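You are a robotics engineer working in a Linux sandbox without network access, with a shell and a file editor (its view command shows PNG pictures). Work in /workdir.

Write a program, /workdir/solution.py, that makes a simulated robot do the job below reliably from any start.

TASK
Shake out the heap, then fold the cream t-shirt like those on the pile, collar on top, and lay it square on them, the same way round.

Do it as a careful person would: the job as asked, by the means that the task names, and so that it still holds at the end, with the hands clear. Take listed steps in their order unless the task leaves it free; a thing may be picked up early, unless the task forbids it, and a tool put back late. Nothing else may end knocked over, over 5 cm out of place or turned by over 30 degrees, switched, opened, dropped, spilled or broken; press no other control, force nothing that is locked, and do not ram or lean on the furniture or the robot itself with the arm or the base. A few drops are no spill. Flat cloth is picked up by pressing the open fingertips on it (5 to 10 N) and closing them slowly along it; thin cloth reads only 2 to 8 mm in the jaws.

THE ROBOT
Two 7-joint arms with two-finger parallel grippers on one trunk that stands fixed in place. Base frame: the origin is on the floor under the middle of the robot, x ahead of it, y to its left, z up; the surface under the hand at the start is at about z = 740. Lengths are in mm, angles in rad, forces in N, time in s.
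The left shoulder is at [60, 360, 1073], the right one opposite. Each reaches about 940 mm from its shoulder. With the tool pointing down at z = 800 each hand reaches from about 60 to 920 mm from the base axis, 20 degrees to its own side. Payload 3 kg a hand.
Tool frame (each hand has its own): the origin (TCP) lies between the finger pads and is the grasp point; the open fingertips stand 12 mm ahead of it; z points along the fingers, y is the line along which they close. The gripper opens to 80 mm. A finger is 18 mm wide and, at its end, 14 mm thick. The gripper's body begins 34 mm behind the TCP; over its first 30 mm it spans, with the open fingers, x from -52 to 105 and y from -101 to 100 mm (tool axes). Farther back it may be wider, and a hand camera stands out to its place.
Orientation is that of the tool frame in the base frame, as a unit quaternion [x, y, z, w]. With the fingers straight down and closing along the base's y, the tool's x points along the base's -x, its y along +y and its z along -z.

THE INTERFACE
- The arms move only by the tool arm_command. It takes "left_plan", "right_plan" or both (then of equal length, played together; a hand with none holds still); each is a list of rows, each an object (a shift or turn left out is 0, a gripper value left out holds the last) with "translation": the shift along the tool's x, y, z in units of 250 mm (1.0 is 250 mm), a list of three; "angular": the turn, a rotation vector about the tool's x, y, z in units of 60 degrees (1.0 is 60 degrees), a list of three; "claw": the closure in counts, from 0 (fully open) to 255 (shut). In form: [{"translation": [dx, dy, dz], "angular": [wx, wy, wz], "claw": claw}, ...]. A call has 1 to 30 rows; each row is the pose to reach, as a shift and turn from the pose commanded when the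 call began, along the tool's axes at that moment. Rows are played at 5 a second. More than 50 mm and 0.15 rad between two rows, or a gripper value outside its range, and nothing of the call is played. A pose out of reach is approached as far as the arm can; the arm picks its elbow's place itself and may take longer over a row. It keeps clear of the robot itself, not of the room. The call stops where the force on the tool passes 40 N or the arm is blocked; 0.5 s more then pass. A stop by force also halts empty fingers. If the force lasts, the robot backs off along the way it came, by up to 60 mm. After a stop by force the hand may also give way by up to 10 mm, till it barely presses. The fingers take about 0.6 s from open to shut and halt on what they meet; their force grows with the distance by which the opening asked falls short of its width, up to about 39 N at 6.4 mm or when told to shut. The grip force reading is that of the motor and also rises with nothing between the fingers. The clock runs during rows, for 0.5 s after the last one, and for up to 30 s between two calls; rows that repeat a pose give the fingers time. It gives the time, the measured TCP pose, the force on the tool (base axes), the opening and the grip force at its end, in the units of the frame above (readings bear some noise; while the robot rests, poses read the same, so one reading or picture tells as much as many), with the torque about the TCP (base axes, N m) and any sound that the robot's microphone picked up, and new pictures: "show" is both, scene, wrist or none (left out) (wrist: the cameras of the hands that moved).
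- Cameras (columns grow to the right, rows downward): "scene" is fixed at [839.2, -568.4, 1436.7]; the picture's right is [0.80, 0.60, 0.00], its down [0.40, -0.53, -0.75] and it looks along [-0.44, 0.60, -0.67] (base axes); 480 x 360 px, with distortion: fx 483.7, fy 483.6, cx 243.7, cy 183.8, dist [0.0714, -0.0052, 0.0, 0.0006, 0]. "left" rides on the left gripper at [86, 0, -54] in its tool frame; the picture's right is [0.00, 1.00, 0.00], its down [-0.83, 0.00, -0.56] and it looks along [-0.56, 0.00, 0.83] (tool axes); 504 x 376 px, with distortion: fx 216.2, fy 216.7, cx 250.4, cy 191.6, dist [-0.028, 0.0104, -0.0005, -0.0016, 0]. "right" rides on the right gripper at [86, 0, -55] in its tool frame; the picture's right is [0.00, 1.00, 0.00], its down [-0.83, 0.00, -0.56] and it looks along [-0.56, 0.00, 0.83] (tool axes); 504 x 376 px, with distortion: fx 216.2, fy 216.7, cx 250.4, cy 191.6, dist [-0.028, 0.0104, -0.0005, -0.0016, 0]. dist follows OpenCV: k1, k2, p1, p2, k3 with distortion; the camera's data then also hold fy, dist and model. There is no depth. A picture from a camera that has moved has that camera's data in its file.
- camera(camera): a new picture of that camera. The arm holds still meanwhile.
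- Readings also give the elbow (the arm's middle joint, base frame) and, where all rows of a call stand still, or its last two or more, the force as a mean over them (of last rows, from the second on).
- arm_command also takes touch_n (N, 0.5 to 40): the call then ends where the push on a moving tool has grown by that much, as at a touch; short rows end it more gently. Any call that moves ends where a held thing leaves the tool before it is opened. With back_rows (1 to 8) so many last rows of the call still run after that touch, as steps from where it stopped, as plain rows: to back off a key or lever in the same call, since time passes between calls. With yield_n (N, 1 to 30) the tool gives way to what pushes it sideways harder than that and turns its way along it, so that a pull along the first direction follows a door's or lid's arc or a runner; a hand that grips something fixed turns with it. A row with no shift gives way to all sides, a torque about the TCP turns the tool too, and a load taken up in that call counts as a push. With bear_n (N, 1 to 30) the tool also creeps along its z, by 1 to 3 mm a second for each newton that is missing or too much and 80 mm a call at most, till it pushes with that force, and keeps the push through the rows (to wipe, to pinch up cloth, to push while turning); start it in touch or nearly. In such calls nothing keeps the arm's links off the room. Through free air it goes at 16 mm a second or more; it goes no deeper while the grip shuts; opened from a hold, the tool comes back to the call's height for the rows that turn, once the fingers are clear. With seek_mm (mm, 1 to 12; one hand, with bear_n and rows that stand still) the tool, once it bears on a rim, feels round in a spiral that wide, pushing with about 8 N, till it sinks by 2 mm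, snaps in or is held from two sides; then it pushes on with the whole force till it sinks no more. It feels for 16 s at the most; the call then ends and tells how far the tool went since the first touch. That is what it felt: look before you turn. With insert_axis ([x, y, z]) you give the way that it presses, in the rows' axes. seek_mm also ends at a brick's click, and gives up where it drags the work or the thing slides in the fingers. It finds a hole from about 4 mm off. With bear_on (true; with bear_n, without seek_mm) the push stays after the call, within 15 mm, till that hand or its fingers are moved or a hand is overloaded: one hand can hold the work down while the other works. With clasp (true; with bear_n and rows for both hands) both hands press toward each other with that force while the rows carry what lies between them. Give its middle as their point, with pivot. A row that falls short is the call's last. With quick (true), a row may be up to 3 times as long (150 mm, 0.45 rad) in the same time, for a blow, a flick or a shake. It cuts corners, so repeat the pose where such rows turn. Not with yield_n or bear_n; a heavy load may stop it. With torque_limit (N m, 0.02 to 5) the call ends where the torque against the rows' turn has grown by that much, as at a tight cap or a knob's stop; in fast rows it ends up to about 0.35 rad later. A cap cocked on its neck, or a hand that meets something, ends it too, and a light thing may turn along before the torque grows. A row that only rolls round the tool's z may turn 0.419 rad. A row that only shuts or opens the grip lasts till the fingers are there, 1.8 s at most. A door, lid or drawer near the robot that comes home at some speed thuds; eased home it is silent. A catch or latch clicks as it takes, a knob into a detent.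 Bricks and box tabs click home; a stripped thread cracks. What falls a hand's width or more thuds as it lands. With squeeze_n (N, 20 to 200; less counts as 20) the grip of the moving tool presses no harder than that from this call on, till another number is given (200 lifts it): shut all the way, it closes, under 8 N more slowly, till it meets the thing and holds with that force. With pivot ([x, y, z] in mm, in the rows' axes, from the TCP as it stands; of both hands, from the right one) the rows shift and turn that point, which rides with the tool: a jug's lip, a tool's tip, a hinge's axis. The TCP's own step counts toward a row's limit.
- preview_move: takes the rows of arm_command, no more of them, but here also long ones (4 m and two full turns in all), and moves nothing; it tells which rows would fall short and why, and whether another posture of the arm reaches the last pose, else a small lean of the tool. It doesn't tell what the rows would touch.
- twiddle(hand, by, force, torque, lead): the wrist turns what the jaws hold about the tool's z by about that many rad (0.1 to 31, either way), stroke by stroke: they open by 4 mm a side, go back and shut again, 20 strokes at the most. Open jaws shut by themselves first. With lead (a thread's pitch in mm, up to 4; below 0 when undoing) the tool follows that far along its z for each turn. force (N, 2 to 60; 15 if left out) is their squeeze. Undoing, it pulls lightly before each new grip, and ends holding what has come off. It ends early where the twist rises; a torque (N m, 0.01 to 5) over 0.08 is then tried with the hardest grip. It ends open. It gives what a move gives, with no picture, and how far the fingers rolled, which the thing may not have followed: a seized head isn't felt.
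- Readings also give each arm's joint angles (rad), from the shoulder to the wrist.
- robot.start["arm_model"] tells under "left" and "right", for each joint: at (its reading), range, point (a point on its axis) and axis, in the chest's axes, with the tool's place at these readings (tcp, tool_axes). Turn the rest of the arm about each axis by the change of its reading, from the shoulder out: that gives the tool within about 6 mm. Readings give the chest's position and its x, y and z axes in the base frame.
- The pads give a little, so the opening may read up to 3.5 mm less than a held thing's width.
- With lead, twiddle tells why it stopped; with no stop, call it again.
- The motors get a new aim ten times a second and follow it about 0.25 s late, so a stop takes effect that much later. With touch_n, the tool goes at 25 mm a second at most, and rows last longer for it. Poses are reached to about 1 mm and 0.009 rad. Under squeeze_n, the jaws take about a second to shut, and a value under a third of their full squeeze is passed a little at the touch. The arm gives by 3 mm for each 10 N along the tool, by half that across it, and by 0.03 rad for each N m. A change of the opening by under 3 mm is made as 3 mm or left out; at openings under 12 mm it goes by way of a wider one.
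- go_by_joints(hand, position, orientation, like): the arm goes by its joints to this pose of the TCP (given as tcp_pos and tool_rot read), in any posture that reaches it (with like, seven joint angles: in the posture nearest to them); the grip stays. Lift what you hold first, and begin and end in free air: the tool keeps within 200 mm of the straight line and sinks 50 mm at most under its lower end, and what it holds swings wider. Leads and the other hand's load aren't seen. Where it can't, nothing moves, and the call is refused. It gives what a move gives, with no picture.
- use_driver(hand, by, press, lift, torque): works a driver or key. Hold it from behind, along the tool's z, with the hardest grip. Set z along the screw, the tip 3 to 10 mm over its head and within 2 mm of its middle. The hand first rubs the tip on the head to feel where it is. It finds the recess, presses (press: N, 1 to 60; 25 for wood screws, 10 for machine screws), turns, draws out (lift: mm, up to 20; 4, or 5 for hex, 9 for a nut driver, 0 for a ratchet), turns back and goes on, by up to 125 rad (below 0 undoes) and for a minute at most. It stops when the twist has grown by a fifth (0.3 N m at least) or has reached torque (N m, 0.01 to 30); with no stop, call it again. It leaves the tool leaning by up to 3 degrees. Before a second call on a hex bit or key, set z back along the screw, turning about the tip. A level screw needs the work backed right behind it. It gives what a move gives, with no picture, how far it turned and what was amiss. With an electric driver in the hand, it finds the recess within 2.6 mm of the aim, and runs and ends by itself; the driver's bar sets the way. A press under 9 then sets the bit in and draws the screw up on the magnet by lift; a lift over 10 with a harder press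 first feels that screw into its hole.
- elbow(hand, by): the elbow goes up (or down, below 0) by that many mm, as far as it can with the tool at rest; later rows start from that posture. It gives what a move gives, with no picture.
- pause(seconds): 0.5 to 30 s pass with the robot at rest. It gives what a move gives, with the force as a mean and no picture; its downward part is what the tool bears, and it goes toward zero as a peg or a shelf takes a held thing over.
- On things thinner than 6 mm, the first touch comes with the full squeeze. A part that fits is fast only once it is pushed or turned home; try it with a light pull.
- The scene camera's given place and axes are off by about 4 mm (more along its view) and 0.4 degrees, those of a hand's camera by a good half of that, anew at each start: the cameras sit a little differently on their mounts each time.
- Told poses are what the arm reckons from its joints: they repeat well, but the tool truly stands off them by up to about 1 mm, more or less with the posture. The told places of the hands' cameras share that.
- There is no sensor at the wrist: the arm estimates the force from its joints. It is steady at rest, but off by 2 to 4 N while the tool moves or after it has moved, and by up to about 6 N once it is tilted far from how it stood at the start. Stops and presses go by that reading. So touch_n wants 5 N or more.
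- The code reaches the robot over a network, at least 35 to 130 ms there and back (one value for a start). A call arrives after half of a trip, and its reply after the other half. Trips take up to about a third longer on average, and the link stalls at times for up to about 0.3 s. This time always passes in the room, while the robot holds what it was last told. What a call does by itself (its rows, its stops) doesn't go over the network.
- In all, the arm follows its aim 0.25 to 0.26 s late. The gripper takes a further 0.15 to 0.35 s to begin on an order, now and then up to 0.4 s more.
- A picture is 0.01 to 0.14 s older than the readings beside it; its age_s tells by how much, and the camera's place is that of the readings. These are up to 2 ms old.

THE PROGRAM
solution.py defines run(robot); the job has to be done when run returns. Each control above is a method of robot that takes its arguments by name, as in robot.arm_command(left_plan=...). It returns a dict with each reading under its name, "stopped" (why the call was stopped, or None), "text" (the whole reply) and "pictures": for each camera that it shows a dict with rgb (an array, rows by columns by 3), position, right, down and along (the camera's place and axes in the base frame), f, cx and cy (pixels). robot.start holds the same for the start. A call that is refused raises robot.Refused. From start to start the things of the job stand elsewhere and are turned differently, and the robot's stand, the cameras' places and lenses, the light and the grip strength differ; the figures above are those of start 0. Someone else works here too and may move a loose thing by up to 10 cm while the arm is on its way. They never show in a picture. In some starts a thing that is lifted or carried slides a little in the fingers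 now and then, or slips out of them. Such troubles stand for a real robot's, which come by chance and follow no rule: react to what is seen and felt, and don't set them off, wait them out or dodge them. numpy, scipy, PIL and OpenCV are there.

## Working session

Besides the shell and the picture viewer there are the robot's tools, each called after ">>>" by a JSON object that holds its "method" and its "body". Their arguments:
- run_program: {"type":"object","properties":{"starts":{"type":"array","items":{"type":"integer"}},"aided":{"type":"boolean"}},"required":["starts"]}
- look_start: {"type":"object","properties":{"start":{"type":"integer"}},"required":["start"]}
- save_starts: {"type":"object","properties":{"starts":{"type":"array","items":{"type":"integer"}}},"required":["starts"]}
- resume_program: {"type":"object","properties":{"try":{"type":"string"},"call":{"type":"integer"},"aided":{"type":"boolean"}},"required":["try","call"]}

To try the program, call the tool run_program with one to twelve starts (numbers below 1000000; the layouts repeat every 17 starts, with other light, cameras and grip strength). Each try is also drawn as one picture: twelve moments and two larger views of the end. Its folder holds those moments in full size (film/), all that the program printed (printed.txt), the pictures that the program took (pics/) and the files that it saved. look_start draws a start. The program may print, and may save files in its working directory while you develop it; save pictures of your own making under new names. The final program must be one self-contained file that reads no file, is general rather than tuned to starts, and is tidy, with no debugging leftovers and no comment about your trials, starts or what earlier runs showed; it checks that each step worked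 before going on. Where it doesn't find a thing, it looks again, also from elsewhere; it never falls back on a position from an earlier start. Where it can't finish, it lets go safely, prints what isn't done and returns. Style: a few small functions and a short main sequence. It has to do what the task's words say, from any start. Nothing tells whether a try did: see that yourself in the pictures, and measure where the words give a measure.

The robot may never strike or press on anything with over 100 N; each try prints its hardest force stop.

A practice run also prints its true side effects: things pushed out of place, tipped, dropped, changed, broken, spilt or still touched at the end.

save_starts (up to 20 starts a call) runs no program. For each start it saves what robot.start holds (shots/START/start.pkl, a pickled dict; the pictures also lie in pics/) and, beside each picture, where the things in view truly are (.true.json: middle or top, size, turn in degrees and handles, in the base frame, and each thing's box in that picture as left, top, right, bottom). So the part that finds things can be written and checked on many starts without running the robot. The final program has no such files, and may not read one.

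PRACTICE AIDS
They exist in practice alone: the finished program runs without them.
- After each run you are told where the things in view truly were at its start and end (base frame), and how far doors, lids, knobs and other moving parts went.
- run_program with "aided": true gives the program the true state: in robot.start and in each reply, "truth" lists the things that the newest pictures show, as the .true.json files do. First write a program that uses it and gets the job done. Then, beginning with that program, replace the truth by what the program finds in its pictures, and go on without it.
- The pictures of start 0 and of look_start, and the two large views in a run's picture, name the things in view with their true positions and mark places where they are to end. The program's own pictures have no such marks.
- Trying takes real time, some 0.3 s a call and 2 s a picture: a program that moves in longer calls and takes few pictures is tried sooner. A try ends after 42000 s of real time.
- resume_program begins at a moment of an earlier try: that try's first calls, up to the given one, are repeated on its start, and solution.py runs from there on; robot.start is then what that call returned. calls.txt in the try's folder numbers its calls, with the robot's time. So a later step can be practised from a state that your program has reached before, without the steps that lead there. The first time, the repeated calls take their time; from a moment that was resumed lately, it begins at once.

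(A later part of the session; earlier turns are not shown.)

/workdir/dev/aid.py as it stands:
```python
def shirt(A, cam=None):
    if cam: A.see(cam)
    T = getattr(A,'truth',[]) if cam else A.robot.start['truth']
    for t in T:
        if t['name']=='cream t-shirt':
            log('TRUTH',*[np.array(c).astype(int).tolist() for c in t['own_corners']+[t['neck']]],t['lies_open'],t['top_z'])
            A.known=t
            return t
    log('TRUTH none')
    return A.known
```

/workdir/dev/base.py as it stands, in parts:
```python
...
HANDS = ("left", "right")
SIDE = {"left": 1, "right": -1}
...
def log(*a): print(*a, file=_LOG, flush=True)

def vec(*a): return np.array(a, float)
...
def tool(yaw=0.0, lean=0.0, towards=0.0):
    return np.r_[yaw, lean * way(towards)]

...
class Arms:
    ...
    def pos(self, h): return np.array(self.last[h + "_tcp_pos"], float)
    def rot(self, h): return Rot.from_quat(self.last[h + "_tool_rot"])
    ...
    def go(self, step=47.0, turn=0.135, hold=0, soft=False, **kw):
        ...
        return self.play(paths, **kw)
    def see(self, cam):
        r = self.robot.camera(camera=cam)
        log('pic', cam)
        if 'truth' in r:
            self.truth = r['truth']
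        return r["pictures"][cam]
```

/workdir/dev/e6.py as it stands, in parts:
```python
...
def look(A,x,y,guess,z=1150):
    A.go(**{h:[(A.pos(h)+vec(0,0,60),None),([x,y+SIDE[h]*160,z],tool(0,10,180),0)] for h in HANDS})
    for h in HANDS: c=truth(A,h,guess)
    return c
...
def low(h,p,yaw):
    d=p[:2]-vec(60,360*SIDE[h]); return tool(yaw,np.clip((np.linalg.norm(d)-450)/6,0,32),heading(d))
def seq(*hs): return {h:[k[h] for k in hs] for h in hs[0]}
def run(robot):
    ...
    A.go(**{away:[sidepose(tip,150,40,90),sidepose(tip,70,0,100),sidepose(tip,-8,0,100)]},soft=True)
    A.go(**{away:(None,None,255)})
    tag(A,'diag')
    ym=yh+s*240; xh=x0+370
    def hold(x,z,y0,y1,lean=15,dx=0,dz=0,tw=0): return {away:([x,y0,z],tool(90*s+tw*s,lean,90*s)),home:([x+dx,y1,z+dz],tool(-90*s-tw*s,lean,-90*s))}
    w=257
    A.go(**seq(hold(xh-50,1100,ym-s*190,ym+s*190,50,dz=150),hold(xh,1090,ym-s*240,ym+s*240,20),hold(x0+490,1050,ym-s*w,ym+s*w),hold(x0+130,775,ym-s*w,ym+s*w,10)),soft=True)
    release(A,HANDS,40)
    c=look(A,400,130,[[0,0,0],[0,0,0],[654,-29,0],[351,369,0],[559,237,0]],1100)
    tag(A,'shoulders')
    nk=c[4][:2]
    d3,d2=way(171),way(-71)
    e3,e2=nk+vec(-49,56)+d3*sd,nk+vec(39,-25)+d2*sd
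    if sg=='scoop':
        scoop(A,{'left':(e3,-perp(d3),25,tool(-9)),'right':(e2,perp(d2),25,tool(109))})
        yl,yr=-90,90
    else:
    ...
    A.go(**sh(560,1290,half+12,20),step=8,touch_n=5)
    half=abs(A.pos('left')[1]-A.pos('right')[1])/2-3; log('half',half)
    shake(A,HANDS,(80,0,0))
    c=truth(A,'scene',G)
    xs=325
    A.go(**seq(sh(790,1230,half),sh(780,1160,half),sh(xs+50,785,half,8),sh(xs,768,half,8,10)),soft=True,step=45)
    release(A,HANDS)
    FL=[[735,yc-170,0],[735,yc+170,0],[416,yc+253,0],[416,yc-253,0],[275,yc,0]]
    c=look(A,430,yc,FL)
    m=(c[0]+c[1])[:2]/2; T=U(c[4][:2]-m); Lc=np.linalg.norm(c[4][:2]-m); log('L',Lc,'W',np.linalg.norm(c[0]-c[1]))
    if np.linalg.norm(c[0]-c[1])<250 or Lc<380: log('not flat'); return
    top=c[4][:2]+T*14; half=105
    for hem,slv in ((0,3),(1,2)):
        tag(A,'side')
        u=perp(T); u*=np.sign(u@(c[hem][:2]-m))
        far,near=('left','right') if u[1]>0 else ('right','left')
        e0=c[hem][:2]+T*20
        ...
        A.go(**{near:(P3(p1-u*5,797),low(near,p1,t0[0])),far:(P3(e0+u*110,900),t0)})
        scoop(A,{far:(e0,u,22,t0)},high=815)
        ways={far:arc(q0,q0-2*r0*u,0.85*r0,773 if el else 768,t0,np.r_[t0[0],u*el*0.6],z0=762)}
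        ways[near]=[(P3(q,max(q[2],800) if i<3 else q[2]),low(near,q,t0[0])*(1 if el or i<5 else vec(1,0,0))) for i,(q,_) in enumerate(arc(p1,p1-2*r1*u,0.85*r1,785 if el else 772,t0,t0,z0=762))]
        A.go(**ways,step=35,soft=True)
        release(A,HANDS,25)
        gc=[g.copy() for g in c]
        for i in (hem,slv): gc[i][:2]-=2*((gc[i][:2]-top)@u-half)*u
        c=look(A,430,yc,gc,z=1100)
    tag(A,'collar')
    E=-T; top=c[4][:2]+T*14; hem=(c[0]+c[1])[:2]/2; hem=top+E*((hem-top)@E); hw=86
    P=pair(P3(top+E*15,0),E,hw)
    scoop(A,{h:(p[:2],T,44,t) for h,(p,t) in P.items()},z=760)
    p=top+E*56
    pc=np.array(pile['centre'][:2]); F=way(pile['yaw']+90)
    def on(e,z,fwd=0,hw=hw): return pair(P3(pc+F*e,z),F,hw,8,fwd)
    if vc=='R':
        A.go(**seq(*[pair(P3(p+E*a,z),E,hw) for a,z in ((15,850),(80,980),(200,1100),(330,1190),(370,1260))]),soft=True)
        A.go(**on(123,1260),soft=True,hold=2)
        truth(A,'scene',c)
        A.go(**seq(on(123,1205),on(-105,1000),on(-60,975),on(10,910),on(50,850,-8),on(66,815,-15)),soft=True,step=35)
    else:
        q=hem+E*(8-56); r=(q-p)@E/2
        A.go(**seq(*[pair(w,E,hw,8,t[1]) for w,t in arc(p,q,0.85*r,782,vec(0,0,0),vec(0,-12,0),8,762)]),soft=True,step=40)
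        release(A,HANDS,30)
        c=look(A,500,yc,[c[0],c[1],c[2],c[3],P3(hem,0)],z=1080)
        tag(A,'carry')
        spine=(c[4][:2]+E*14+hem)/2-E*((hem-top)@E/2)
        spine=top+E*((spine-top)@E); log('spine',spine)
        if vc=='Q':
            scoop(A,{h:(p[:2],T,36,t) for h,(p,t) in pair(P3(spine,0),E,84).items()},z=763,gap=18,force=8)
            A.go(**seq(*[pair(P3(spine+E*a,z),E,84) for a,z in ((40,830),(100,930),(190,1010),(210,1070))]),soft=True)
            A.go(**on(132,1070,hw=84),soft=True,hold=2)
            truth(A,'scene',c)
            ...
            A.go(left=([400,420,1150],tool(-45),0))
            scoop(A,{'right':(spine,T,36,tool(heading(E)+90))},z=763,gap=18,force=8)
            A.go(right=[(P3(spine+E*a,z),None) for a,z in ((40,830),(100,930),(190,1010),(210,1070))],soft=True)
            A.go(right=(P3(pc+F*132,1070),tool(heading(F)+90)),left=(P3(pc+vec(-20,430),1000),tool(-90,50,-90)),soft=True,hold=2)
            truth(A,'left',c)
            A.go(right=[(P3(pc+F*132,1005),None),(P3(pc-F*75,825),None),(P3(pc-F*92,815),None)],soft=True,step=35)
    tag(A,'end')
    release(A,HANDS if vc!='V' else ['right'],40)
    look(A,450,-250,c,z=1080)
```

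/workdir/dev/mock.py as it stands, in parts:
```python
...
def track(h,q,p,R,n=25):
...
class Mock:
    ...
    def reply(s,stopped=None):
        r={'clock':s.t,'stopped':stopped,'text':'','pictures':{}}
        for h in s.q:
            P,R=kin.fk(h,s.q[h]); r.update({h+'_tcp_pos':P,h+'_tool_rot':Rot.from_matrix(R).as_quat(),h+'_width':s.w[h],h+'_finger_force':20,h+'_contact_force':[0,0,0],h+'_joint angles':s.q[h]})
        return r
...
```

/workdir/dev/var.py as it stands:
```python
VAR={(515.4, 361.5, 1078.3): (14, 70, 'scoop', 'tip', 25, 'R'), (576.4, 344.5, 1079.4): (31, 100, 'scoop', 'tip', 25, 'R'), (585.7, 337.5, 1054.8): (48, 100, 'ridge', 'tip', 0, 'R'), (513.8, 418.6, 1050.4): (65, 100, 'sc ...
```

```bash
cd /workdir; cat dev/mock.py dev/kin.py dev/vis.py dev/dry.py dev/e5.py
```

```text
"""Kinematic stand-in for the robot: checks row limits, reach, joint limits and clearances."""
import pickle,json,numpy as np,sys
sys.path.insert(0,'/workdir/dev')
from scipy.spatial.transform import Rotation as Rot
import kin
def segd(a,b,c,d):
    s=np.linspace(0,1,9)[:,None]
    return np.linalg.norm((a+(b-a)*s)[:,None]-(c+(d-c)*s)[None],axis=-1).min()
def track(h,q,p,R,n=25):
    m=kin.ST['arm_model'][h]; lo,hi=np.array(m['range']).T
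    for i in range(n):
        P,Rr,pts,axs=kin.fk(h,q,True)
        e=np.r_[(p-P)/300,Rot.from_matrix(R@Rr.T).as_rotvec()]
        J=np.vstack([np.cross(axs,P-pts).T/300,axs.T]); free=np.ones(7)
        for _ in range(2):
            Jf=J*free; Jp=Jf.T@np.linalg.inv(Jf@Jf.T+0.001*np.eye(6)); d=Jp@e
            if i<2:
                g=np.zeros(7); g[:3]=np.cross(axs[:3],pts[3]-pts[0])[:,2]/330*0.15; g+=-0.5*(np.clip(q-(hi-.4),0,None)-np.clip(lo+.4-q,0,None))
                d+=(np.eye(7)-Jp@Jf)@g*free
            free=free*~(((q<=lo+1e-6)&(d<0))|((q>=hi-1e-6)&(d>0)))
        d*=min(1,0.2/(np.abs(d).max()+1e-9)); q=np.clip(q+d,lo,hi)
        if i>2 and np.abs(e).max()<1e-3: break
    return q
BODY=np.array([[x,y,z] for x in(-52,105) for y in(-101,100) for z in(-34,-64)])
def capsules(h,q):
    P,R,pts,_=kin.fk(h,q,True); z=R[:,2]
    return [(pts[1],pts[3],65),(pts[3],pts[4],60),(pts[4],P-210*z,60),(P-260*z,P-110*z,52),(P-65*z+75*R[:,1],P-65*z-75*R[:,1],35),(P-60*z,P-60*z+90*R[:,0],25),(P,P-40*z,15)]
class Mock:
    class Refused(Exception): pass
    mock=True
    def __init__(s,n,verbose=True):
        s.start=pickle.load(open(f'/workdir/shots/{n}/start.pkl','rb')); s.n=n
        s.start['truth']=json.load(open(f'/workdir/shots/{n}/pics/000_right.true.json'))['things']
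        s.q={h:np.array(s.start[h+'_joint angles']) for h in('left','right')}; s.t=0; s.w={'left':80,'right':80}; s.calls=0; s.notes=[]; s.label=''
    def reply(s,stopped=None):
        r={'clock':s.t,'stopped':stopped,'text':'','pictures':{}}
        for h in s.q:
            P,R=kin.fk(h,s.q[h]); r.update({h+'_tcp_pos':P,h+'_tool_rot':Rot.from_matrix(R).as_quat(),h+'_width':s.w[h],h+'_finger_force':20,h+'_contact_force':[0,0,0],h+'_joint angles':s.q[h]})
        return r
    def camera(s,camera):
        s.calls+=1; r=s.reply(); r['pictures']={camera:None}; return r
    def pause(s,seconds): s.t+=seconds; return s.reply()
    def arm_command(s,left_plan=None,right_plan=None,quick=False,**o):
        s.calls+=1
        plans={h:p for h,p in(('left',left_plan),('right',right_plan)) if p}
        assert len({len(p) for p in plans.values()})==1
        base={h:kin.fk(h,s.q[h]) for h in plans}; prev={h:(np.zeros(3),Rot.identity()) for h in plans}; bad={}
        def note(k,v,txt):
            if k not in bad or v>bad[k][0]: bad[k]=(v,txt)
        for i in range(len(next(iter(plans.values())))):
            for h,p in plans.items():
                d=np.array(p[i].get('translation',[0,0,0]))*250; a=Rot.from_rotvec(np.array(p[i].get('angular',[0,0,0]))*np.pi/3); k=3 if quick else 1
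                assert np.linalg.norm(d-prev[h][0])<=50*k and (prev[h][1].inv()*a).magnitude()<=0.15*k,('step',s.calls,i,np.linalg.norm(d-prev[h][0]),(prev[h][1].inv()*a).magnitude())
                prev[h]=(d,a); P=base[h][0]+base[h][1]@d; R=base[h][1]@a.as_matrix()
                q0=s.q[h]; s.q[h]=q=track(h,q0,P,R); Pp,Rr,pts,_=kin.fk(h,q,True)
                if 'claw' in p[i]: s.w[h]=max(4,80*(1-p[i]['claw']/255))
                e=np.linalg.norm(P-Pp); ea=Rot.from_matrix(R@Rr.T).magnitude()
                if e>3 or ea>.02: note('short'+h,e,f'{h} SHORT {e:.0f}mm {ea:.2f} at {P.round()} q={q.round(2)}')
                r=np.linalg.norm(pts[4]-pts[0])
                if r>708: note('str'+h,r,f'{h} stretched {r:.0f} at {P.round()}')
                lo,hi=np.array(kin.ST['arm_model'][h]['range']).T; mg=np.minimum(q-lo,hi-q); mg[3]=hi[3]-q[3]
                if mg.min()<0.12: note('lim'+h,-mg.min(),f'{h} joint{mg.argmin()+1} margin {mg.min():.2f} at {P.round()} q={q.round(2)}')
                z=(P+BODY@R.T)[:,2].min()
                if z<748: note('low'+h,-z,f'{h} body z {z:.0f} at {P.round()}')
            gap=min(segd(a,b,c,d)-r1-r2 for a,b,r1 in capsules('left',s.q['left']) for c,d,r2 in capsules('right',s.q['right']))
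            if gap<45: note('gap',-gap,f'arms gap {gap:.0f} at L{kin.fk("left",s.q["left"])[0].round()} R{kin.fk("right",s.q["right"])[0].round()}')
            s.t+=0.2
        s.t+=0.6
        for v,txt in bad.values(): s.notes.append(f'  start {s.n} call {s.calls} t={s.t:.0f} {s.label}: {txt}')
        return s.reply()
if __name__=='__main__':
    import runpy,os
    os.makedirs('/tmp/mock',exist_ok=True); f=os.path.abspath(sys.argv[1]); os.chdir('/tmp/mock')
    for n in map(int,sys.argv[2:]):
        m=Mock(n)
        try: runpy.run_path(f)['run'](m)
        except AssertionError as e: print('FAILED',m.label,e)
        print(f'start {n}: {m.t:.0f}s {m.calls} calls'); 
        if m.notes: print('\n'.join(m.notes))
import pickle,numpy as np,sys
sys.path.insert(0,'/workdir/dev')
import os; _c=os.getcwd(); os.chdir('/tmp')
from base import *
os.chdir(_c)
from scipy.optimize import least_squares
ST=pickle.load(open('/workdir/shots/0/start.pkl','rb'))
CH=np.array([0,0,1073.])
def rod(a,t):
    K=np.array([[0,-a[2],a[1]],[a[2],0,-a[0]],[-a[1],a[0],0]]); return np.eye(3)+np.sin(t)*K+(1-np.cos(t))*K@K
def fk(h,q,full=False):
    m=ST['arm_model'][h]; R=np.eye(3); t=np.zeros(3); pts=[];axs=[]
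    for i in range(7):
        a=np.array(m['axis'][i]); a/=np.linalg.norm(a); p=np.array(m['point'][i])
        pts.append(R@p+t+CH); axs.append(R@a)
        r=rod(a,q[i]-m['at'][i]); t=R@(p-r@p)+t; R=R@r
    P=R@np.array(m['tcp'])+t+CH; Rt=R@np.array(m['tool_axes']).T
    return (P,Rt,np.array(pts),np.array(axs)) if full else (P,Rt)
def ik(h,p,r,q0=None,n=80):
    r=rotation(r); m=ST['arm_model'][h]; lo,hi=np.array(m['range']).T
    qn=np.array([0,0,0,2.0,0,1.2,0.0])
    q=np.array(qn if q0 is None else q0,float)
    for i in range(n):
        P,R,pts,axs=fk(h,q,True)
        e=np.r_[(np.array(p)-P)/300,Rot.from_matrix(r.as_matrix()@R.T).as_rotvec()]
        J=np.vstack([np.cross(axs,P-pts).T/300,axs.T])
        free=np.ones(7)
        for _ in range(2):
            Jf=J*free
            d=Jf.T@np.linalg.solve(Jf@Jf.T+0.003*np.eye(6),e)
            free=free*~(((q<=lo+1e-6)&(d<0))|((q>=hi-1e-6)&(d>0)))
        d*=min(1,0.3/(np.abs(d).max()+1e-9))
        q=np.clip(q+d,lo,hi)
        if np.abs(e).max()<1e-3: break
    return q,np.linalg.norm(e[:3])*300,np.linalg.norm(e[3:])
import json,glob,os,numpy as np,cv2
def load(f):
    f=f.replace('.png','')
    d=json.load(open(f+'.json'))
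    p={k:(np.array(v,float) if isinstance(v,list) else v) for k,v in d.items()}
    p['rgb']=cv2.imread(f+'.png')[:,:,::-1].copy()
    return p
def project(pic,P):
    d=np.asarray(P,float)-pic['position']
    z=d@pic['along']; ok=z>20; z=np.where(ok,z,1)
    x=d@pic['right']/z; y=d@pic['down']/z
    k1,k2,p1,p2,k3=pic['dist']; r=x*x+y*y
    ok&=r<3
    s=1+k1*r+k2*r*r+k3*r**3
    u=pic['f']*(x*s+2*p1*x*y+p2*(r+2*x*x))+pic['cx']
    v=pic['fy']*(y*s+p1*(r+2*y*y)+2*p2*x*y)+pic['cy']
    return np.where(ok[...,None],np.stack([u,v],-1),-1000)
def ortho(pic,x0,x1,y0,y1,z=742,res=1.0):
    X,Y=np.meshgrid(np.arange(x0,x1,res),np.arange(y0,y1,res),indexing='ij')
    uv=project(pic,np.stack([X,Y,np.full_like(X,z,dtype=float)],-1)).astype(np.float32)
    return cv2.remap(pic['rgb'],uv[...,0],uv[...,1],cv2.INTER_CUBIC)
def grid(im,x0,y0,res,step=100):
    im=im.copy()
    for x in range(int(np.ceil(x0/step))*step,int(x0+im.shape[0]*res),step):
        r=int((x-x0)/res); cv2.line(im,(0,r),(12,r),(255,255,0),1); cv2.putText(im,str(x),(14,r+4),0,0.4,(255,255,0),1)
        for y in range(int(np.ceil(y0/step))*step,int(y0+im.shape[1]*res),step):
            cv2.drawMarker(im,(int((y-y0)/res),r),(0,200,255),0,5,1)
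    for y in range(int(np.ceil(y0/step))*step,int(y0+im.shape[1]*res),step):
        c=int((y-y0)/res); cv2.putText(im,str(y),(c-14,12),0,0.4,(255,255,0),1)
    return im
def save(f,rgb): cv2.imwrite(f,np.ascontiguousarray(rgb[:,:,::-1]))
_pos=Arms.pos; _play=Arms.play
def _p(self,h): return _pos(self,h)-vec(0,0,100 if getattr(self,'up',0) else 0)
def _pl(self,paths,**o):
    if getattr(self.robot,'label','') in('heap','air','diag'): self.up=1; return self.last
    o.pop('bear_n',None); o.pop('touch_n',None); return _play(self,paths,**o)
Arms.pos=_p; Arms.play=_pl
def mocked(A): return True
def tag(A,t): log('==',t); A.robot.label=t
_run=run
class Wrap:
    def __init__(s,r): s.r=r
    def __getattr__(s,k): return getattr(s.r,k)
def run(robot): _run(Wrap(robot))
def U(d): d=np.array(d,float)[:2]; return d/np.linalg.norm(d)
def P3(p,z): return vec(p[0],p[1],z)
def piles(A,cam):
    A.see(cam)
    P=sorted([t for t in A.truth if 'folded' in t['name']],key=lambda t:-t['centre'][2])
    log('PILE',[(np.round(t['centre']).tolist(),t['yaw']) for t in P]); return P[0]
def push(A,c,d,half,dist,lean,yaw):
    a=heading(d); t=tool(yaw,lean,a); p=c-d*(half+35)
    A.go(right=[(P3(p-d*30,950),t,0),(P3(p,775),None)],soft=True)
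    A.go(right=(P3(p,757),None),step=10)
    A.go(right=(P3(p+d*(dist+25),757),None),step=14,soft=True)
    A.go(right=[(P3(p+d*(dist-10),775),None),(P3(p+d*(dist-30),950),None)])
def run(robot):
    log('wall',time.time())
    A=Arms(robot)
    A.go(right=([480,-330,1100],tool(0),0),left=([450,400,1100],tool(0),0))
    t=piles(A,'right'); c=np.array(t['centre'][:2]); a=t['yaw']+90; d=way(a+90)
    push(A,c,d,108,170,40,a-90)
    A.go(right=([480,-250,1100],tool(0),0))
    t=piles(A,'right'); c1=np.array(t['centre'][:2]); a=t['yaw']+90; d=-way(a+90)
    push(A,c1,d,108,(c-c1)@d,40,a+90)
    A.go(right=([480,-330,1100],tool(0),0))
    t=piles(A,'right')
    log('wall',time.time())
```

```bash
cd /workdir; ls runs/013_start14; cat runs/013_start14/log.txt | cut -c1-200 | head -80; grep -a "joint angles" runs/013_start14/text.txt | head -80 | cut -c1-100 | paste - - 
```

```text
calls.txt
film
film.png
log.txt
pics
printed.txt
solution.py
text.txt
VARIANT 14 70 scoop tip 25 R
TRUTH [536, 53, 775] [520, 71, 741] [541, 143, 741] [607, -1, 751] [608, 117, 742] 0.17 832.0
== heap
== air
== diag
== shoulders
[4.3 r7] l [439, 296, 770] w34.1 g0.0 f[-0.9, -0.5, 3.1] r [614, 144, 770] w34.3 g0.2 f[0.3, 1.1, 1.6] 
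[6.5 r4] l [437, 283, 757] w0.0 g33.8 f[-0.3, 2.5, 1.5] r [600, 138, 757] w0.0 g34.3 f[0.8, 1.6, 0.9] 
[10.2 r7] l [562, 196, 1291] w0.0 g34.1 f[1.1, 1.6, 3.1] r [562, -13, 1290] w0.0 g33.8 f[0.7, 2.3, 0.2] 
[11.2 r2] l [560, 208, 1290] w0.0 g33.7 f[0.1, -1.1, 3.1] r [560, -28, 1290] w0.0 g34.0 f[0.9, 1.4, 0.7] 
half 114.9
[15.0 r6] l [559, 208, 1290] w0.0 g33.6 f[-0.9, 0.2, 4.0] r [559, -28, 1290] w0.0 g33.8 f[-0.8, 0.0, 1.2] 
[17.5 r6] l [730, 205, 1247] w0.0 g34.2 f[1.4, 1.4, 0.0] r [723, -26, 1248] w0.0 g34.1 f[0.6, 0.3, -0.3]  right hand out of reach, approached as far as the arm can: row 5 (row 5: the arm is stretched;
[19.8 r4] l [732, 205, 1246] w30.0 g0.1 f[0.7, -0.3, 1.4] r [724, -26, 1247] w30.0 g0.1 f[2.3, 2.1, 1.2] 
[20.5 r1] l [731, 205, 1249] w30.0 g0.1 f[-0.6, -1.1, 1.2] r [724, -26, 1248] w30.0 g0.1 f[1.6, 1.8, 1.8]  left hand out of reach, approached as far as the arm can: row 1 (row 1: the arm is stretched;
L 460.0 W 340.0
== side
[25.0 r9] l [416, -152, 768] w38.9 g0.1 f[-1.7, -1.1, 2.5] r [599, -330, 1149] w79.9 g0.1 f[-0.2, -0.5, 0.8] 
[27.1 r4] l [416, -136, 757] w0.0 g33.7 f[0.6, -0.1, 2.2] 
[29.9 r5] l [416, -132, 797] w0.0 g33.7 f[0.4, -1.0, 3.0] r [715, -191, 900] w79.9 g0.1 f[0.4, 0.8, 0.4] 
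[31.6 r3] r [714, -73, 770] w32.4 g0.0 f[0.2, 0.8, 0.6] 
[34.5 r5] r [716, -61, 757] w0.0 g34.4 f[1.5, -1.7, 2.1] 
[38.2 r7] l [417, 106, 785] w0.0 g33.4 f[0.4, 1.7, 3.0] r [715, 32, 772] w0.0 g34.3 f[-0.7, -0.4, -0.2] 
[39.7 r2] l [417, 106, 786] w25.0 g0.0 f[-0.5, 0.9, 2.8] r [715, 32, 773] w25.0 g0.0 f[-0.7, -0.3, 1.1] 
[42.3 r5] l [431, 249, 1101] w79.9 g0.1 f[-1.2, 1.4, 3.2] r [432, -71, 1100] w79.9 g0.1 f[0.8, 0.3, -0.4] 
== side
[45.4 r5] l [600, 509, 1150] w79.9 g0.0 f[-0.8, -1.0, 1.6] r [417, 333, 770] w40.1 g0.0 f[0.2, -0.3, 0.5] 
[47.5 r4] r [417, 316, 758] w0.0 g34.2 f[-1.5, 2.2, 1.4] 
[50.2 r4] l [715, 370, 900] w79.9 g0.1 f[1.1, 1.3, 3.0] r [416, 313, 796] w0.0 g33.4 f[0.6, -0.6, 2.1] 
[51.8 r3] l [716, 254, 771] w31.7 g0.0 f[0.0, -0.1, 3.5] 
[54.0 r4] l [715, 240, 757] w0.0 g33.2 f[-0.8, 2.2, 1.5] 
[57.7 r7] l [714, 150, 773] w0.0 g33.0 f[-0.5, 0.5, 2.7] r [418, 73, 786] w0.0 g33.7 f[1.8, 0.7, 1.2] 
[58.7 r3] l [714, 149, 774] w25.0 g0.0 f[0.1, 1.1, 1.6] r [418, 73, 787] w25.0 g0.2 f[0.3, 0.7, 0.9] 
[62.0 r9] l [433, 250, 1101] w79.9 g0.0 f[1.2, 2.2, 3.8] r [431, -70, 1099] w79.9 g0.0 f[0.1, -0.1, -1.6] 
== collar
[66.1 r14] l [292, 176, 774] w54.0 g0.1 f[-0.7, 2.1, 2.0] r [293, 5, 773] w54.0 g0.0 f[-0.2, 0.1, 1.2] 
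[68.3 r4] l [317, 176, 760] w0.0 g32.3 f[-2.0, 1.3, 3.4] r [317, 4, 760] w0.0 g34.3 f[0.8, 0.4, 1.8] 
[72.8 r10] l [664, 175, 1222] w0.0 g32.0 f[-0.2, 0.6, 1.4] r [648, 5, 1196] w0.0 g34.1 f[0.0, -0.4, -0.1]  right hand out of reach, approached as far as the arm can: row 14 (row 14: the arm is stretch
[75.4 r9] l [659, 40, 1236] w0.0 g32.4 f[0.2, -0.1, 0.7] r [662, -170, 1225] w0.0 g33.7 f[0.2, -0.4, 0.3]  left hand out of reach, approached as far as the arm can: row 5 (row 5: joint 1 at its end (1
[76.3 r2] l [658, 33, 1234] w0.0 g32.5 f[0.0, -0.2, 2.5] r [663, -181, 1224] w0.0 g34.1 f[0.4, 0.6, 0.8]  left hand out of reach, approached as far as the arm can: row 1 (row 1: joint 1 at its end (1 
== end
[77.9 r3] l [658, 33, 1236] w40.1 g0.0 f[-0.5, 1.2, 2.7] r [663, -180, 1225] w40.1 g0.0 f[0.5, 0.1, 1.0] 
[79.7 r4] l [657, 32, 1236] w40.1 g0.1 f[0.9, 1.3, 2.9] r [663, -181, 1254] w40.1 g0.1 f[0.2, 0.1, 0.7]  left hand out of reach, approached as far as the arm can: row 1 (row 1: joint 1 at its end (1 i
left_joint angles: [0.077, -0.059, 0.094, 2.779, 0.007, 0.422, 0.007]	right_joint angles: [0.534, 0.883, 0.293, 1.285, -0.265, 1.011, -1.035]
left_joint angles: [0.091, -0.012, 0.112, 2.775, -0.005, 0.377, 0.052]	right_joint angles: [0.527, 0.853, 0.293, 1.374, -0.272, 0.949, -1.018]
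left_joint angles: [0.339, -0.014, -0.166, 1.297, 0.353, 1.784, -1.312]	right_joint angles: [0.218, 0.243, 0.367, 1.0, 0.209, 1.721, -0.953]
left_joint angles: [0.328, -0.028, -0.176, 1.316, 0.353, 1.787, -1.33]	right_joint angles: [0.19, 0.201, 0.356, 1.056, 0.234, 1.714, -0.984]
left_joint angles: [0.318, -0.03, -0.166, 1.319, 0.353, 1.785, -1.332]	right_joint angles: [0.173, 0.199, 0.377, 1.059, 0.229, 1.714, -0.983]
left_joint angles: [0.213, 0.569, -0.159, 0.595, 0.363, 1.775, -1.377]	right_joint angles: [0.305, 0.703, 0.314, 0.449, -0.017, 1.588, -1.07]
left_joint angles: [0.204, 0.595, -0.155, 0.55, 0.365, 1.794, -1.372]	right_joint angles: [0.298, 0.693, 0.316, 0.473, -0.016, 1.574, -1.072]
left_joint angles: [0.199, 0.614, -0.15, 0.508, 0.367, 1.81, -1.365]	right_joint angles: [0.298, 0.693, 0.316, 0.473, -0.016, 1.574, -1.072]
left_joint angles: [1.031, 0.496, -0.072, 1.936, 0.051, 0.714, 0.932]	right_joint angles: [-0.021, -0.056, 0.073, 1.674, 0.009, 1.525, 0.052]
left_joint angles: [1.018, 0.485, -0.072, 1.988, 0.052, 0.67, 0.915]	right_joint angles: [-0.021, -0.056, 0.073, 1.676, 0.009, 1.525, 0.052]
left_joint angles: [0.986, 0.34, -0.028, 2.316, 0.093, 0.021, 0.871]	right_joint angles: [0.129, 0.459, 0.147, 1.621, -0.077, 1.068, 0.3]
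left_joint angles: [0.984, 0.34, -0.028, 2.314, 0.093, 0.021, 0.871]	right_joint angles: [0.288, 0.745, 0.155, 1.501, -0.126, 0.904, 0.478]
left_joint angles: [0.984, 0.34, -0.026, 2.314, 0.093, 0.023, 0.871]	right_joint angles: [0.307, 0.787, 0.152, 1.464, -0.129, 0.899, 0.496]
left_joint angles: [0.824, 0.024, -0.204, 2.606, 0.012, 0.511, 0.609]	right_joint angles: [0.559, 0.972, 0.051, 1.075, -0.293, 1.169, 0.714]
left_joint angles: [0.824, 0.023, -0.204, 2.606, 0.012, 0.513, 0.609]	right_joint angles: [0.559, 0.97, 0.051, 1.075, -0.293, 1.171, 0.714]
left_joint angles: [0.74, -0.473, -0.375, 2.15, -0.099, 1.599, 0.422]	right_joint angles: [0.45, -0.194, 0.15, 1.927, 0.129, 1.555, 0.581]
left_joint angles: [0.572, 0.017, -0.85, 1.593, 0.01, 1.538, -0.281]	right_joint angles: [0.948, 1.005, 0.253, 1.051, -0.244, 1.098, 1.199]
left_joint angles: [0.572, 0.016, -0.85, 1.593, 0.009, 1.538, -0.279]	right_joint angles: [0.916, 0.946, 0.255, 1.197, -0.244, 1.005, 1.201]
left_joint angles: [0.571, 0.482, -0.684, 1.714, 0.339, 1.07, -0.225]	right_joint angles: [0.911, 0.702, 0.164, 1.728, -0.365, 0.178, 1.344]
left_joint angles: [0.653, 0.682, -0.56, 1.738, 0.461, 0.852, -0.115]	right_joint angles: [0.911, 0.702, 0.164, 1.73, -0.365, 0.176, 1.344]
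left_joint angles: [0.658, 0.707, -0.541, 1.733, 0.469, 0.831, -0.094]	right_joint angles: [0.911, 0.702, 0.164, 1.73, -0.365, 0.178, 1.344]
left_joint angles: [0.874, 0.824, -0.644, 1.546, 0.257, 0.995, 0.229]	right_joint angles: [0.602, 0.274, 0.237, 2.396, -0.284, 0.15, 1.091]
left_joint angles: [0.876, 0.822, -0.646, 1.546, 0.257, 0.997, 0.23]	right_joint angles: [0.607, 0.271, 0.234, 2.395, -0.288, 0.161, 1.096]
left_joint angles: [1.101, -0.56, -0.646, 2.133, -0.234, 1.632, 0.562]	right_joint angles: [0.36, -0.197, 0.234, 1.929, 0.143, 1.555, 0.574]
left_joint angles: [1.599, -0.534, -1.189, 2.922, -0.644, 0.714, -0.517]	right_joint angles: [0.695, 0.03, 0.314, 2.697, 0.216, 0.302, -0.763]
left_joint angles: [1.728, -0.433, -1.33, 2.864, -0.586, 0.644, -0.599]	right_joint angles: [0.667, 0.101, 0.29, 2.653, 0.187, 0.278, -0.794]
left_joint angles: [2.714, -0.611, -1.874, 0.913, -0.504, 1.873, -1.014]	right_joint angles: [0.482, 0.696, 0.103, 0.464, 0.054, 1.887, -1.002]
left_joint angles: [2.855, -0.735, -1.655, 0.932, -0.724, 1.684, -0.7]	right_joint angles: [0.19, 0.361, 0.094, 0.929, 0.112, 1.81, -1.354]
left_joint angles: [2.859, -0.735, -1.655, 0.944, -0.726, 1.667, -0.682]	right_joint angles: [0.176, 0.351, 0.091, 0.948, 0.115, 1.805, -1.381]
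left_joint angles: [2.864, -0.761, -1.613, 0.934, -0.773, 1.686, -0.67]	right_joint angles: [0.176, 0.353, 0.091, 0.941, 0.115, 1.808, -1.381]
left_joint angles: [2.862, -0.759, -1.611, 0.937, -0.771, 1.684, -0.668]	right_joint angles: [0.197, 0.588, 0.098, 0.456, 0.099, 2.061, -1.344]
```

```bash
cd /workdir; python3 - <<'EOF'
import re
s=open('dev/base.py').read()
s=s.replace('''    def see(self, cam):''','''    def unwind(self, h, limit=0.5):
        q = np.array(self.last[h + "_joint angles"])
        if abs(q[2]) > limit:
            like = np.r_[q[0] + q[2], q[1], 0, q[3], 0, q[5:]]
            t0=self.last['clock']
            try:
                self.last = self.robot.go_by_joints(hand=h, position=self.pos(h).tolist(), orientation=self.rot(h).as_quat().tolist(), like=like.tolist())
                log('unwind',h,q.round(2).tolist(),self.last[h + "_joint angles"],round(self.last['clock']-t0,1))
                print(self.last["text"][:1500],"\\n----",file=_TXT,flush=True)
            except self.robot.Refused as e:
                log('unwind refused',e)
    def see(self, cam):''')
open('dev/base.py','w').write(s)
s=open('dev/e6.py').read()
s=s.replace('''    A.go(**{h:[(A.pos(h)+vec(0,0,60),None),([x,y+SIDE[h]*160,z],tool(0,10,180),0)] for h in HANDS})
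''','''    A.go(**{h:[(A.pos(h)+vec(0,0,60),None),([x,y+SIDE[h]*170,z],tool(-70*SIDE[h]),0)] for h in HANDS})
    for h in HANDS: A.unwind(h)
''')
s=s.replace("look(A,400,130,","look(A,520,130,").replace("look(A,430,yc,FL)","look(A,520,yc,FL,1100)").replace("look(A,430,yc,gc,z=1100)","look(A,520,yc,gc,z=1050)").replace("look(A,500,yc,[c","look(A,560,yc,[c").replace("look(A,450,-250,c,z=1080)","look(A,540,-250,c,z=1050)")
s=s.replace("np.clip((np.linalg.norm(d)-450)/6,0,32)","np.clip((np.linalg.norm(d)-450)/6,0,22)")
open('dev/e6.py','w').write(s)
s=open('dev/mock.py').read()
s=s.replace("    def pause(s,","""    def go_by_joints(s,hand,position,orientation,like):
        s.calls+=1; s.t+=2; s.q[hand]=track(hand,np.array(like),np.array(position),Rot.from_quat(orientation).as_matrix(),60); return s.reply()
    def pause(s,""")
open('dev/mock.py','w').write(s)
EOF
cat dev/base.py dev/aid.py dev/var.py dev/e6.py > solution.py; python3 dev/mock.py solution.py 14 65 82 133 184; cat dev/base.py dev/aid.py dev/var.py dev/e6.py dev/dry.py > solution.py
```

```text
start 14: 106s 43 calls
  start 14 call 10 t=26 diag: left joint4 margin 0.10 at [365. 347. 819.] q=[ 0.79 -0.03 -0.74  2.94  0.48  0.34 -1.99]
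  start 14 call 18 t=47 shoulders: left joint4 margin 0.08 at [325. 205. 813.] q=[ 1.39  0.01 -0.84  2.96  0.15  0.25 -1.17]
  start 14 call 26 t=65 side: arms gap 41 at L[417. -36. 870.] R[715. -23. 804.]
  start 14 call 32 t=78 side: arms gap 29 at L[715. 254. 770.] R[417. 311. 797.]
  start 14 call 33 t=80 side: arms gap 21 at L[715. 241. 757.] R[417. 311. 797.]
  start 14 call 34 t=83 side: arms gap 14 at L[715. 224. 794.] R[417. 272. 843.]
  start 14 call 37 t=89 collar: left joint4 margin 0.10 at [293. 176. 816.] q=[ 0.51 -0.02  0.16  2.94  0.31  0.38 -1.19]
  start 14 call 39 t=95 collar: left joint4 margin 0.10 at [333. 176. 853.] q=[ 0.52 -0.13  0.1   2.94  0.39  0.34 -1.32]
start 65: 104s 43 calls
  start 65 call 10 t=26 diag: left joint4 margin 0.10 at [365. 347. 819.] q=[ 0.79 -0.03 -0.74  2.94  0.48  0.34 -1.99]
  start 65 call 18 t=47 shoulders: left joint4 margin 0.08 at [325. 231. 813.] q=[ 1.4  -0.02 -0.96  2.96  0.09  0.33 -1.22]
  start 65 call 34 t=81 side: arms gap 21 at L[715. 149. 768.] R[401. 140. 772.]
  start 65 call 35 t=82 side: arms gap 21 at L[715. 149. 769.] R[401. 140. 773.]
  start 65 call 36 t=85 side: arms gap 14 at L[715. 149. 813.] R[401. 140. 817.]
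  start 65 call 37 t=87 collar: left joint4 margin 0.10 at [293. 176. 816.] q=[ 0.42 -0.02  0.25  2.94  0.31  0.38 -1.19]
  start 65 call 39 t=93 collar: left joint4 margin 0.10 at [333. 176. 853.] q=[ 0.41 -0.13  0.22  2.93  0.43  0.35 -1.35]
start 82: 115s 48 calls
  start 82 call 10 t=26 diag: left joint4 margin 0.10 at [365. 347. 819.] q=[ 0.78 -0.03 -0.74  2.94  0.48  0.34 -1.99]
  start 82 call 18 t=47 shoulders: left joint4 margin 0.08 at [325. 205. 813.] q=[ 1.38  0.   -0.84  2.96  0.15  0.25 -1.17]
  start 82 call 26 t=65 side: arms gap 41 at L[417. -36. 870.] R[715. -23. 804.]
  start 82 call 32 t=78 side: arms gap 29 at L[715. 254. 770.] R[417. 311. 797.]
  start 82 call 33 t=80 side: arms gap 21 at L[715. 241. 757.] R[417. 311. 797.]
  start 82 call 34 t=83 side: arms gap 14 at L[715. 224. 794.] R[417. 272. 843.]
  start 82 call 37 t=89 collar: left joint4 margin 0.10 at [293. 176. 816.] q=[ 0.51 -0.02  0.16  2.94  0.31  0.38 -1.19]
  start 82 call 46 t=112 carry: arms gap 27 at L[ 437. -264.  815.] R[ 471. -428.  815.]
  start 82 call 47 t=113 end: arms gap 28 at L[ 437. -264.  816.] R[ 471. -428.  816.]
  start 82 call 48 t=115 end: arms gap 37 at L[ 437. -264.  858.] R[ 471. -428.  858.]
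start 133: 115s 48 calls
  start 133 call 10 t=26 diag: left joint4 margin 0.10 at [365. 347. 819.] q=[ 0.79 -0.03 -0.74  2.94  0.48  0.34 -1.99]
  start 133 call 18 t=47 shoulders: left joint4 margin 0.08 at [325. 205. 813.] q=[ 1.39  0.01 -0.84  2.96  0.15  0.25 -1.17]
  start 133 call 32 t=78 side: arms gap 30 at L[715. 254. 770.] R[417. 311. 797.]
  start 133 call 33 t=80 side: arms gap 22 at L[715. 241. 757.] R[417. 311. 797.]
  start 133 call 34 t=83 side: arms gap 22 at L[715. 238. 768.] R[417. 306. 805.]
  start 133 call 37 t=89 collar: left joint4 margin 0.10 at [293. 176. 816.] q=[ 0.42 -0.02  0.25  2.94  0.31  0.38 -1.19]
start 184: 117s 49 calls
  start 184 call 10 t=26 diag: left joint4 margin 0.10 at [365. 347. 819.] q=[ 0.79 -0.03 -0.74  2.94  0.48  0.34 -1.99]
  start 184 call 18 t=47 shoulders: left joint4 margin 0.08 at [325. 218. 813.] q=[ 1.39 -0.01 -0.9   2.96  0.12  0.28 -1.19]
  start 184 call 26 t=65 side: arms gap 41 at L[417. -36. 870.] R[715. -23. 804.]
  start 184 call 32 t=78 side: arms gap 29 at L[715. 254. 770.] R[417. 311. 797.]
  start 184 call 33 t=80 side: arms gap 21 at L[715. 241. 757.] R[417. 311. 797.]
  start 184 call 34 t=83 side: arms gap 14 at L[715. 224. 794.] R[417. 272. 843.]
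  start 184 call 37 t=89 collar: left joint4 margin 0.10 at [293. 176. 816.] q=[ 0.51 -0.02  0.16  2.94  0.31  0.38 -1.19]
```

>>> {"method": "run_program", "body": {"starts": [14,82,133], "aided": true}}

```text
start 14: the program ran to its end; ended at 78 s after 31 calls; force stops 0; side effects: none; picture: runs/014_start14/film.png
truly, at the start (base frame, mm): cream t-shirt middle [547.0, 103.0, 773.0], its own corners (two of the hem, then the upper outer ends) [[536.0, 53.0, 775.0], [520.0, 71.0, 741.0], [541.0, 143.0, 741.0], [607.0, -1.0, 751.0]], the middle of its top edge [608.0, 117.0, 742.0], 17% lying open; small green olive panel middle [424.0, 557.0, 800.0], turned -90.0 degrees; small blue lily panel middle [494.0, 585.0, 800.0], turned -90.0 degrees; folded cream t-shirt middle [544.0, -327.0, 771.0], turned -78.0 degrees; small red jug panel middle [564.0, 613.0, 800.0], turned -90.0 degrees; folded cream t-shirt middle [555.0, -315.0, 750.0], turned -81.0 degrees
truly, at the end (base frame, mm): cream t-shirt middle [547.0, 103.0, 773.0], its own corners (two of the hem, then the upper outer ends) [[536.0, 53.0, 775.0], [520.0, 71.0, 741.0], [541.0, 143.0, 741.0], [607.0, -1.0, 751.0]], the middle of its top edge [608.0, 117.0, 742.0], 17% lying open

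start 82: the program ran to its end; ended at 95 s after 37 calls; force stops 0; side effects: none; picture: runs/014_start82/film.png
truly, at the start (base frame, mm): cream t-shirt middle [547.0, 103.0, 773.0], its own corners (two of the hem, then the upper outer ends) [[536.0, 53.0, 775.0], [520.0, 71.0, 741.0], [541.0, 143.0, 741.0], [607.0, -1.0, 751.0]], the middle of its top edge [608.0, 117.0, 742.0], 17% lying open; folded cream t-shirt middle [544.0, -327.0, 771.0], turned -78.0 degrees; folded cream t-shirt middle [555.0, -315.0, 750.0], turned -81.0 degrees; small green olive panel middle [424.0, 557.0, 800.0], turned -90.0 degrees; small blue lily panel middle [494.0, 585.0, 800.0], turned -90.0 degrees; brass finial nut middle [334.0, 560.0, 754.0], turned 90.0 degrees; small red jug panel middle [564.0, 613.0, 800.0], turned -90.0 degrees; brass finial nut middle [334.0, 625.0, 754.0], turned 90.0 degrees
truly, at the end (base frame, mm): cream t-shirt middle [547.0, 103.0, 773.0], its own corners (two of the hem, then the upper outer ends) [[536.0, 53.0, 775.0], [520.0, 71.0, 741.0], [541.0, 143.0, 741.0], [607.0, -1.0, 751.0]], the middle of its top edge [608.0, 117.0, 742.0], 17% lying open; folded cream t-shirt middle [544.0, -327.0, 771.0], turned -78.0 degrees; folded cream t-shirt middle [555.0, -315.0, 750.0], turned -81.0 degrees

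start 133: the program ran to its end; ended at 92 s after 37 calls; force stops 0; side effects: none; picture: runs/014_start133/film.png
truly, at the start (base frame, mm): cream t-shirt middle [547.0, 103.0, 773.0], its own corners (two of the hem, then the upper outer ends) [[536.0, 53.0, 775.0], [520.0, 71.0, 741.0], [541.0, 143.0, 741.0], [607.0, -1.0, 751.0]], the middle of its top edge [608.0, 117.0, 742.0], 17% lying open; small blue lily panel middle [494.0, 585.0, 800.0], turned -90.0 degrees; small green olive panel middle [424.0, 557.0, 800.0], turned -90.0 degrees; small red jug panel middle [564.0, 613.0, 800.0], turned -90.0 degrees
truly, at the end (base frame, mm): cream t-shirt middle [547.0, 103.0, 773.0], its own corners (two of the hem, then the upper outer ends) [[536.0, 53.0, 775.0], [520.0, 71.0, 741.0], [541.0, 143.0, 741.0], [607.0, -1.0, 751.0]], the middle of its top edge [608.0, 117.0, 742.0], 17% lying open; folded cream t-shirt middle [544.0, -327.0, 771.0], turned -78.0 degrees; folded cream t-shirt middle [555.0, -315.0, 750.0], turned -81.0 degrees
```

```bash
cd /workdir; for n in 14 82 133; do grep -a "unwind\|reach\|==" runs/014_start$n/log.txt | cut -c1-260; echo; done; grep -a -B3 -A12 "joints" runs/014_start82/text.txt | grep -av "^left_\|^right_" | sort | uniq -c | sort -rn | head
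```

```text
== heap
== air
== diag
== shoulders
[17.5 r10] l [730, 205, 1247] w0.0 g34.1 f[1.0, 0.9, 0.0] r [723, -26, 1248] w0.0 g34.4 f[1.4, 0.1, 0.9]  right hand out of reach, approached as far as the arm can: row 5 (row 5: the arm is stretched; short by 8.0 mm and 0.017 rad)
[20.8 r3] l [731, 207, 1250] w30.0 g0.2 f[-1.0, 0.7, 1.6] r [723, -26, 1247] w30.0 g0.0 f[-0.2, -0.4, 0.5]  left hand out of reach, approached as far as the arm can: row 1 (row 1: the arm is stretched; short by 41.0 mm and 0.0 rad) right hand out of reach, app
== side
== side
== collar
[71.7 r9] l [666, 175, 1222] w0.0 g33.8 f[0.4, 1.3, 1.5] r [647, 4, 1199] w0.0 g31.7 f[-0.3, 0.4, 1.5]  right hand out of reach, approached as far as the arm can: row 14 (row 14: the arm is stretched; short by 30.0 mm and 0.052 rad)
[74.6 r9] l [649, -142, 1251] w0.0 g33.9 f[-1.2, -0.2, 2.3] r [676, -322, 1251] w0.0 g31.8 f[-1.2, 0.7, 2.0]  left hand out of reach, approached as far as the arm can: row 9 (row 9: the arm is stretched; short by 34.0 mm and 0.052 rad) right hand out of reach,
[75.5 r2] l [647, -151, 1244] w0.0 g33.6 f[-0.6, 1.4, 1.6] r [678, -348, 1232] w0.0 g31.8 f[0.7, 1.0, 0.3]  left hand out of reach, approached as far as the arm can: row 2 (row 2: the arm is stretched; short by 24.0 mm and 0.017 rad)
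== end
[77.6 r2] l [647, -150, 1245] w40.1 g0.1 f[-1.2, 1.5, 2.8] r [677, -348, 1247] w40.1 g0.1 f[0.1, 0.8, 0.1]  left hand out of reach, approached as far as the arm can: row 1 (row 1: the arm is stretched; short by 43.0 mm and 0.017 rad) right hand out of reach, a

== heap
== air
== diag
== shoulders
[17.7 r9] l [731, 207, 1247] w0.0 g27.4 f[-0.4, -1.7, -1.2] r [725, -26, 1247] w0.0 g27.9 f[0.5, 0.2, 0.7]  right hand out of reach, approached as far as the arm can: row 5 (row 5: the arm is stretched; short by 6.0 mm and 0.0 rad)
[21.0 r2] l [732, 206, 1248] w30.1 g0.1 f[-0.6, -1.1, 0.1] r [725, -26, 1247] w30.1 g0.0 f[0.5, 0.3, 0.5]  left hand out of reach, approached as far as the arm can: row 1 (row 1: the arm is stretched; short by 43.0 mm and 0.017 rad) right hand out of reach, ap
== side
== side
== collar
unwind left [0.97, -0.22, -0.7, 1.97, -0.14, 1.34, -0.91] [0.248, -0.119, -0.045, 2.182, -0.009, 1.077, -1.018] 2.7
== carry
== end

== heap
== air
== diag
== shoulders
[17.3 r8] l [732, 206, 1246] w0.0 g30.5 f[2.1, 2.4, 1.3] r [722, -26, 1246] w0.0 g29.8 f[0.2, -0.9, -0.6]  right hand out of reach, approached as far as the arm can: row 5 (row 5: the arm is stretched; short by 9.0 mm and 0.017 rad)
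[20.5 r3] l [731, 207, 1249] w30.0 g0.0 f[2.1, 1.0, 1.1] r [723, -26, 1246] w30.0 g0.0 f[-0.7, -1.5, -0.8]  left hand out of reach, approached as far as the arm can: row 1 (row 1: the arm is stretched; short by 42.0 mm and 0.0 rad) right hand out of reach, app
== side
== side
== collar
unwind left [0.93, -0.22, -0.67, 1.98, -0.14, 1.33, -0.91] [0.253, -0.122, -0.056, 2.19, -0.003, 1.072, -1.021] 1.8
== carry
== end

     36 ----
     35 --
     19 chest position: [-0.0, -0.0, 1073.1]
     16 chest axes: [[1.0, 0.0, 0.0], [0.0, 1.0, 0.0], [0.0, 0.0, 1.0]] 
      4 left joints allow a turn about the tool's z of: [2.269, -3.491]
      4 chest axes: [[1.0, 0.0, 0.0001], [0.0, 1.0, 0.0], [-0.0001, 0.0, 1.0]] 
      3 right joints allow a turn about the tool's z of: [3.142, -2.618]
      3 left joints allow a turn about the tool's z of: [4.363, -1.92]
      3 left joints allow a turn about the tool's z of: [2.269, -3.316]
      3 chest position: [0.2, -0.0, 1073.1]
```

```bash
cd /workdir; cat dev/base.py dev/aid.py dev/var.py dev/e6.py > solution.py
```

```text
(no output)
```

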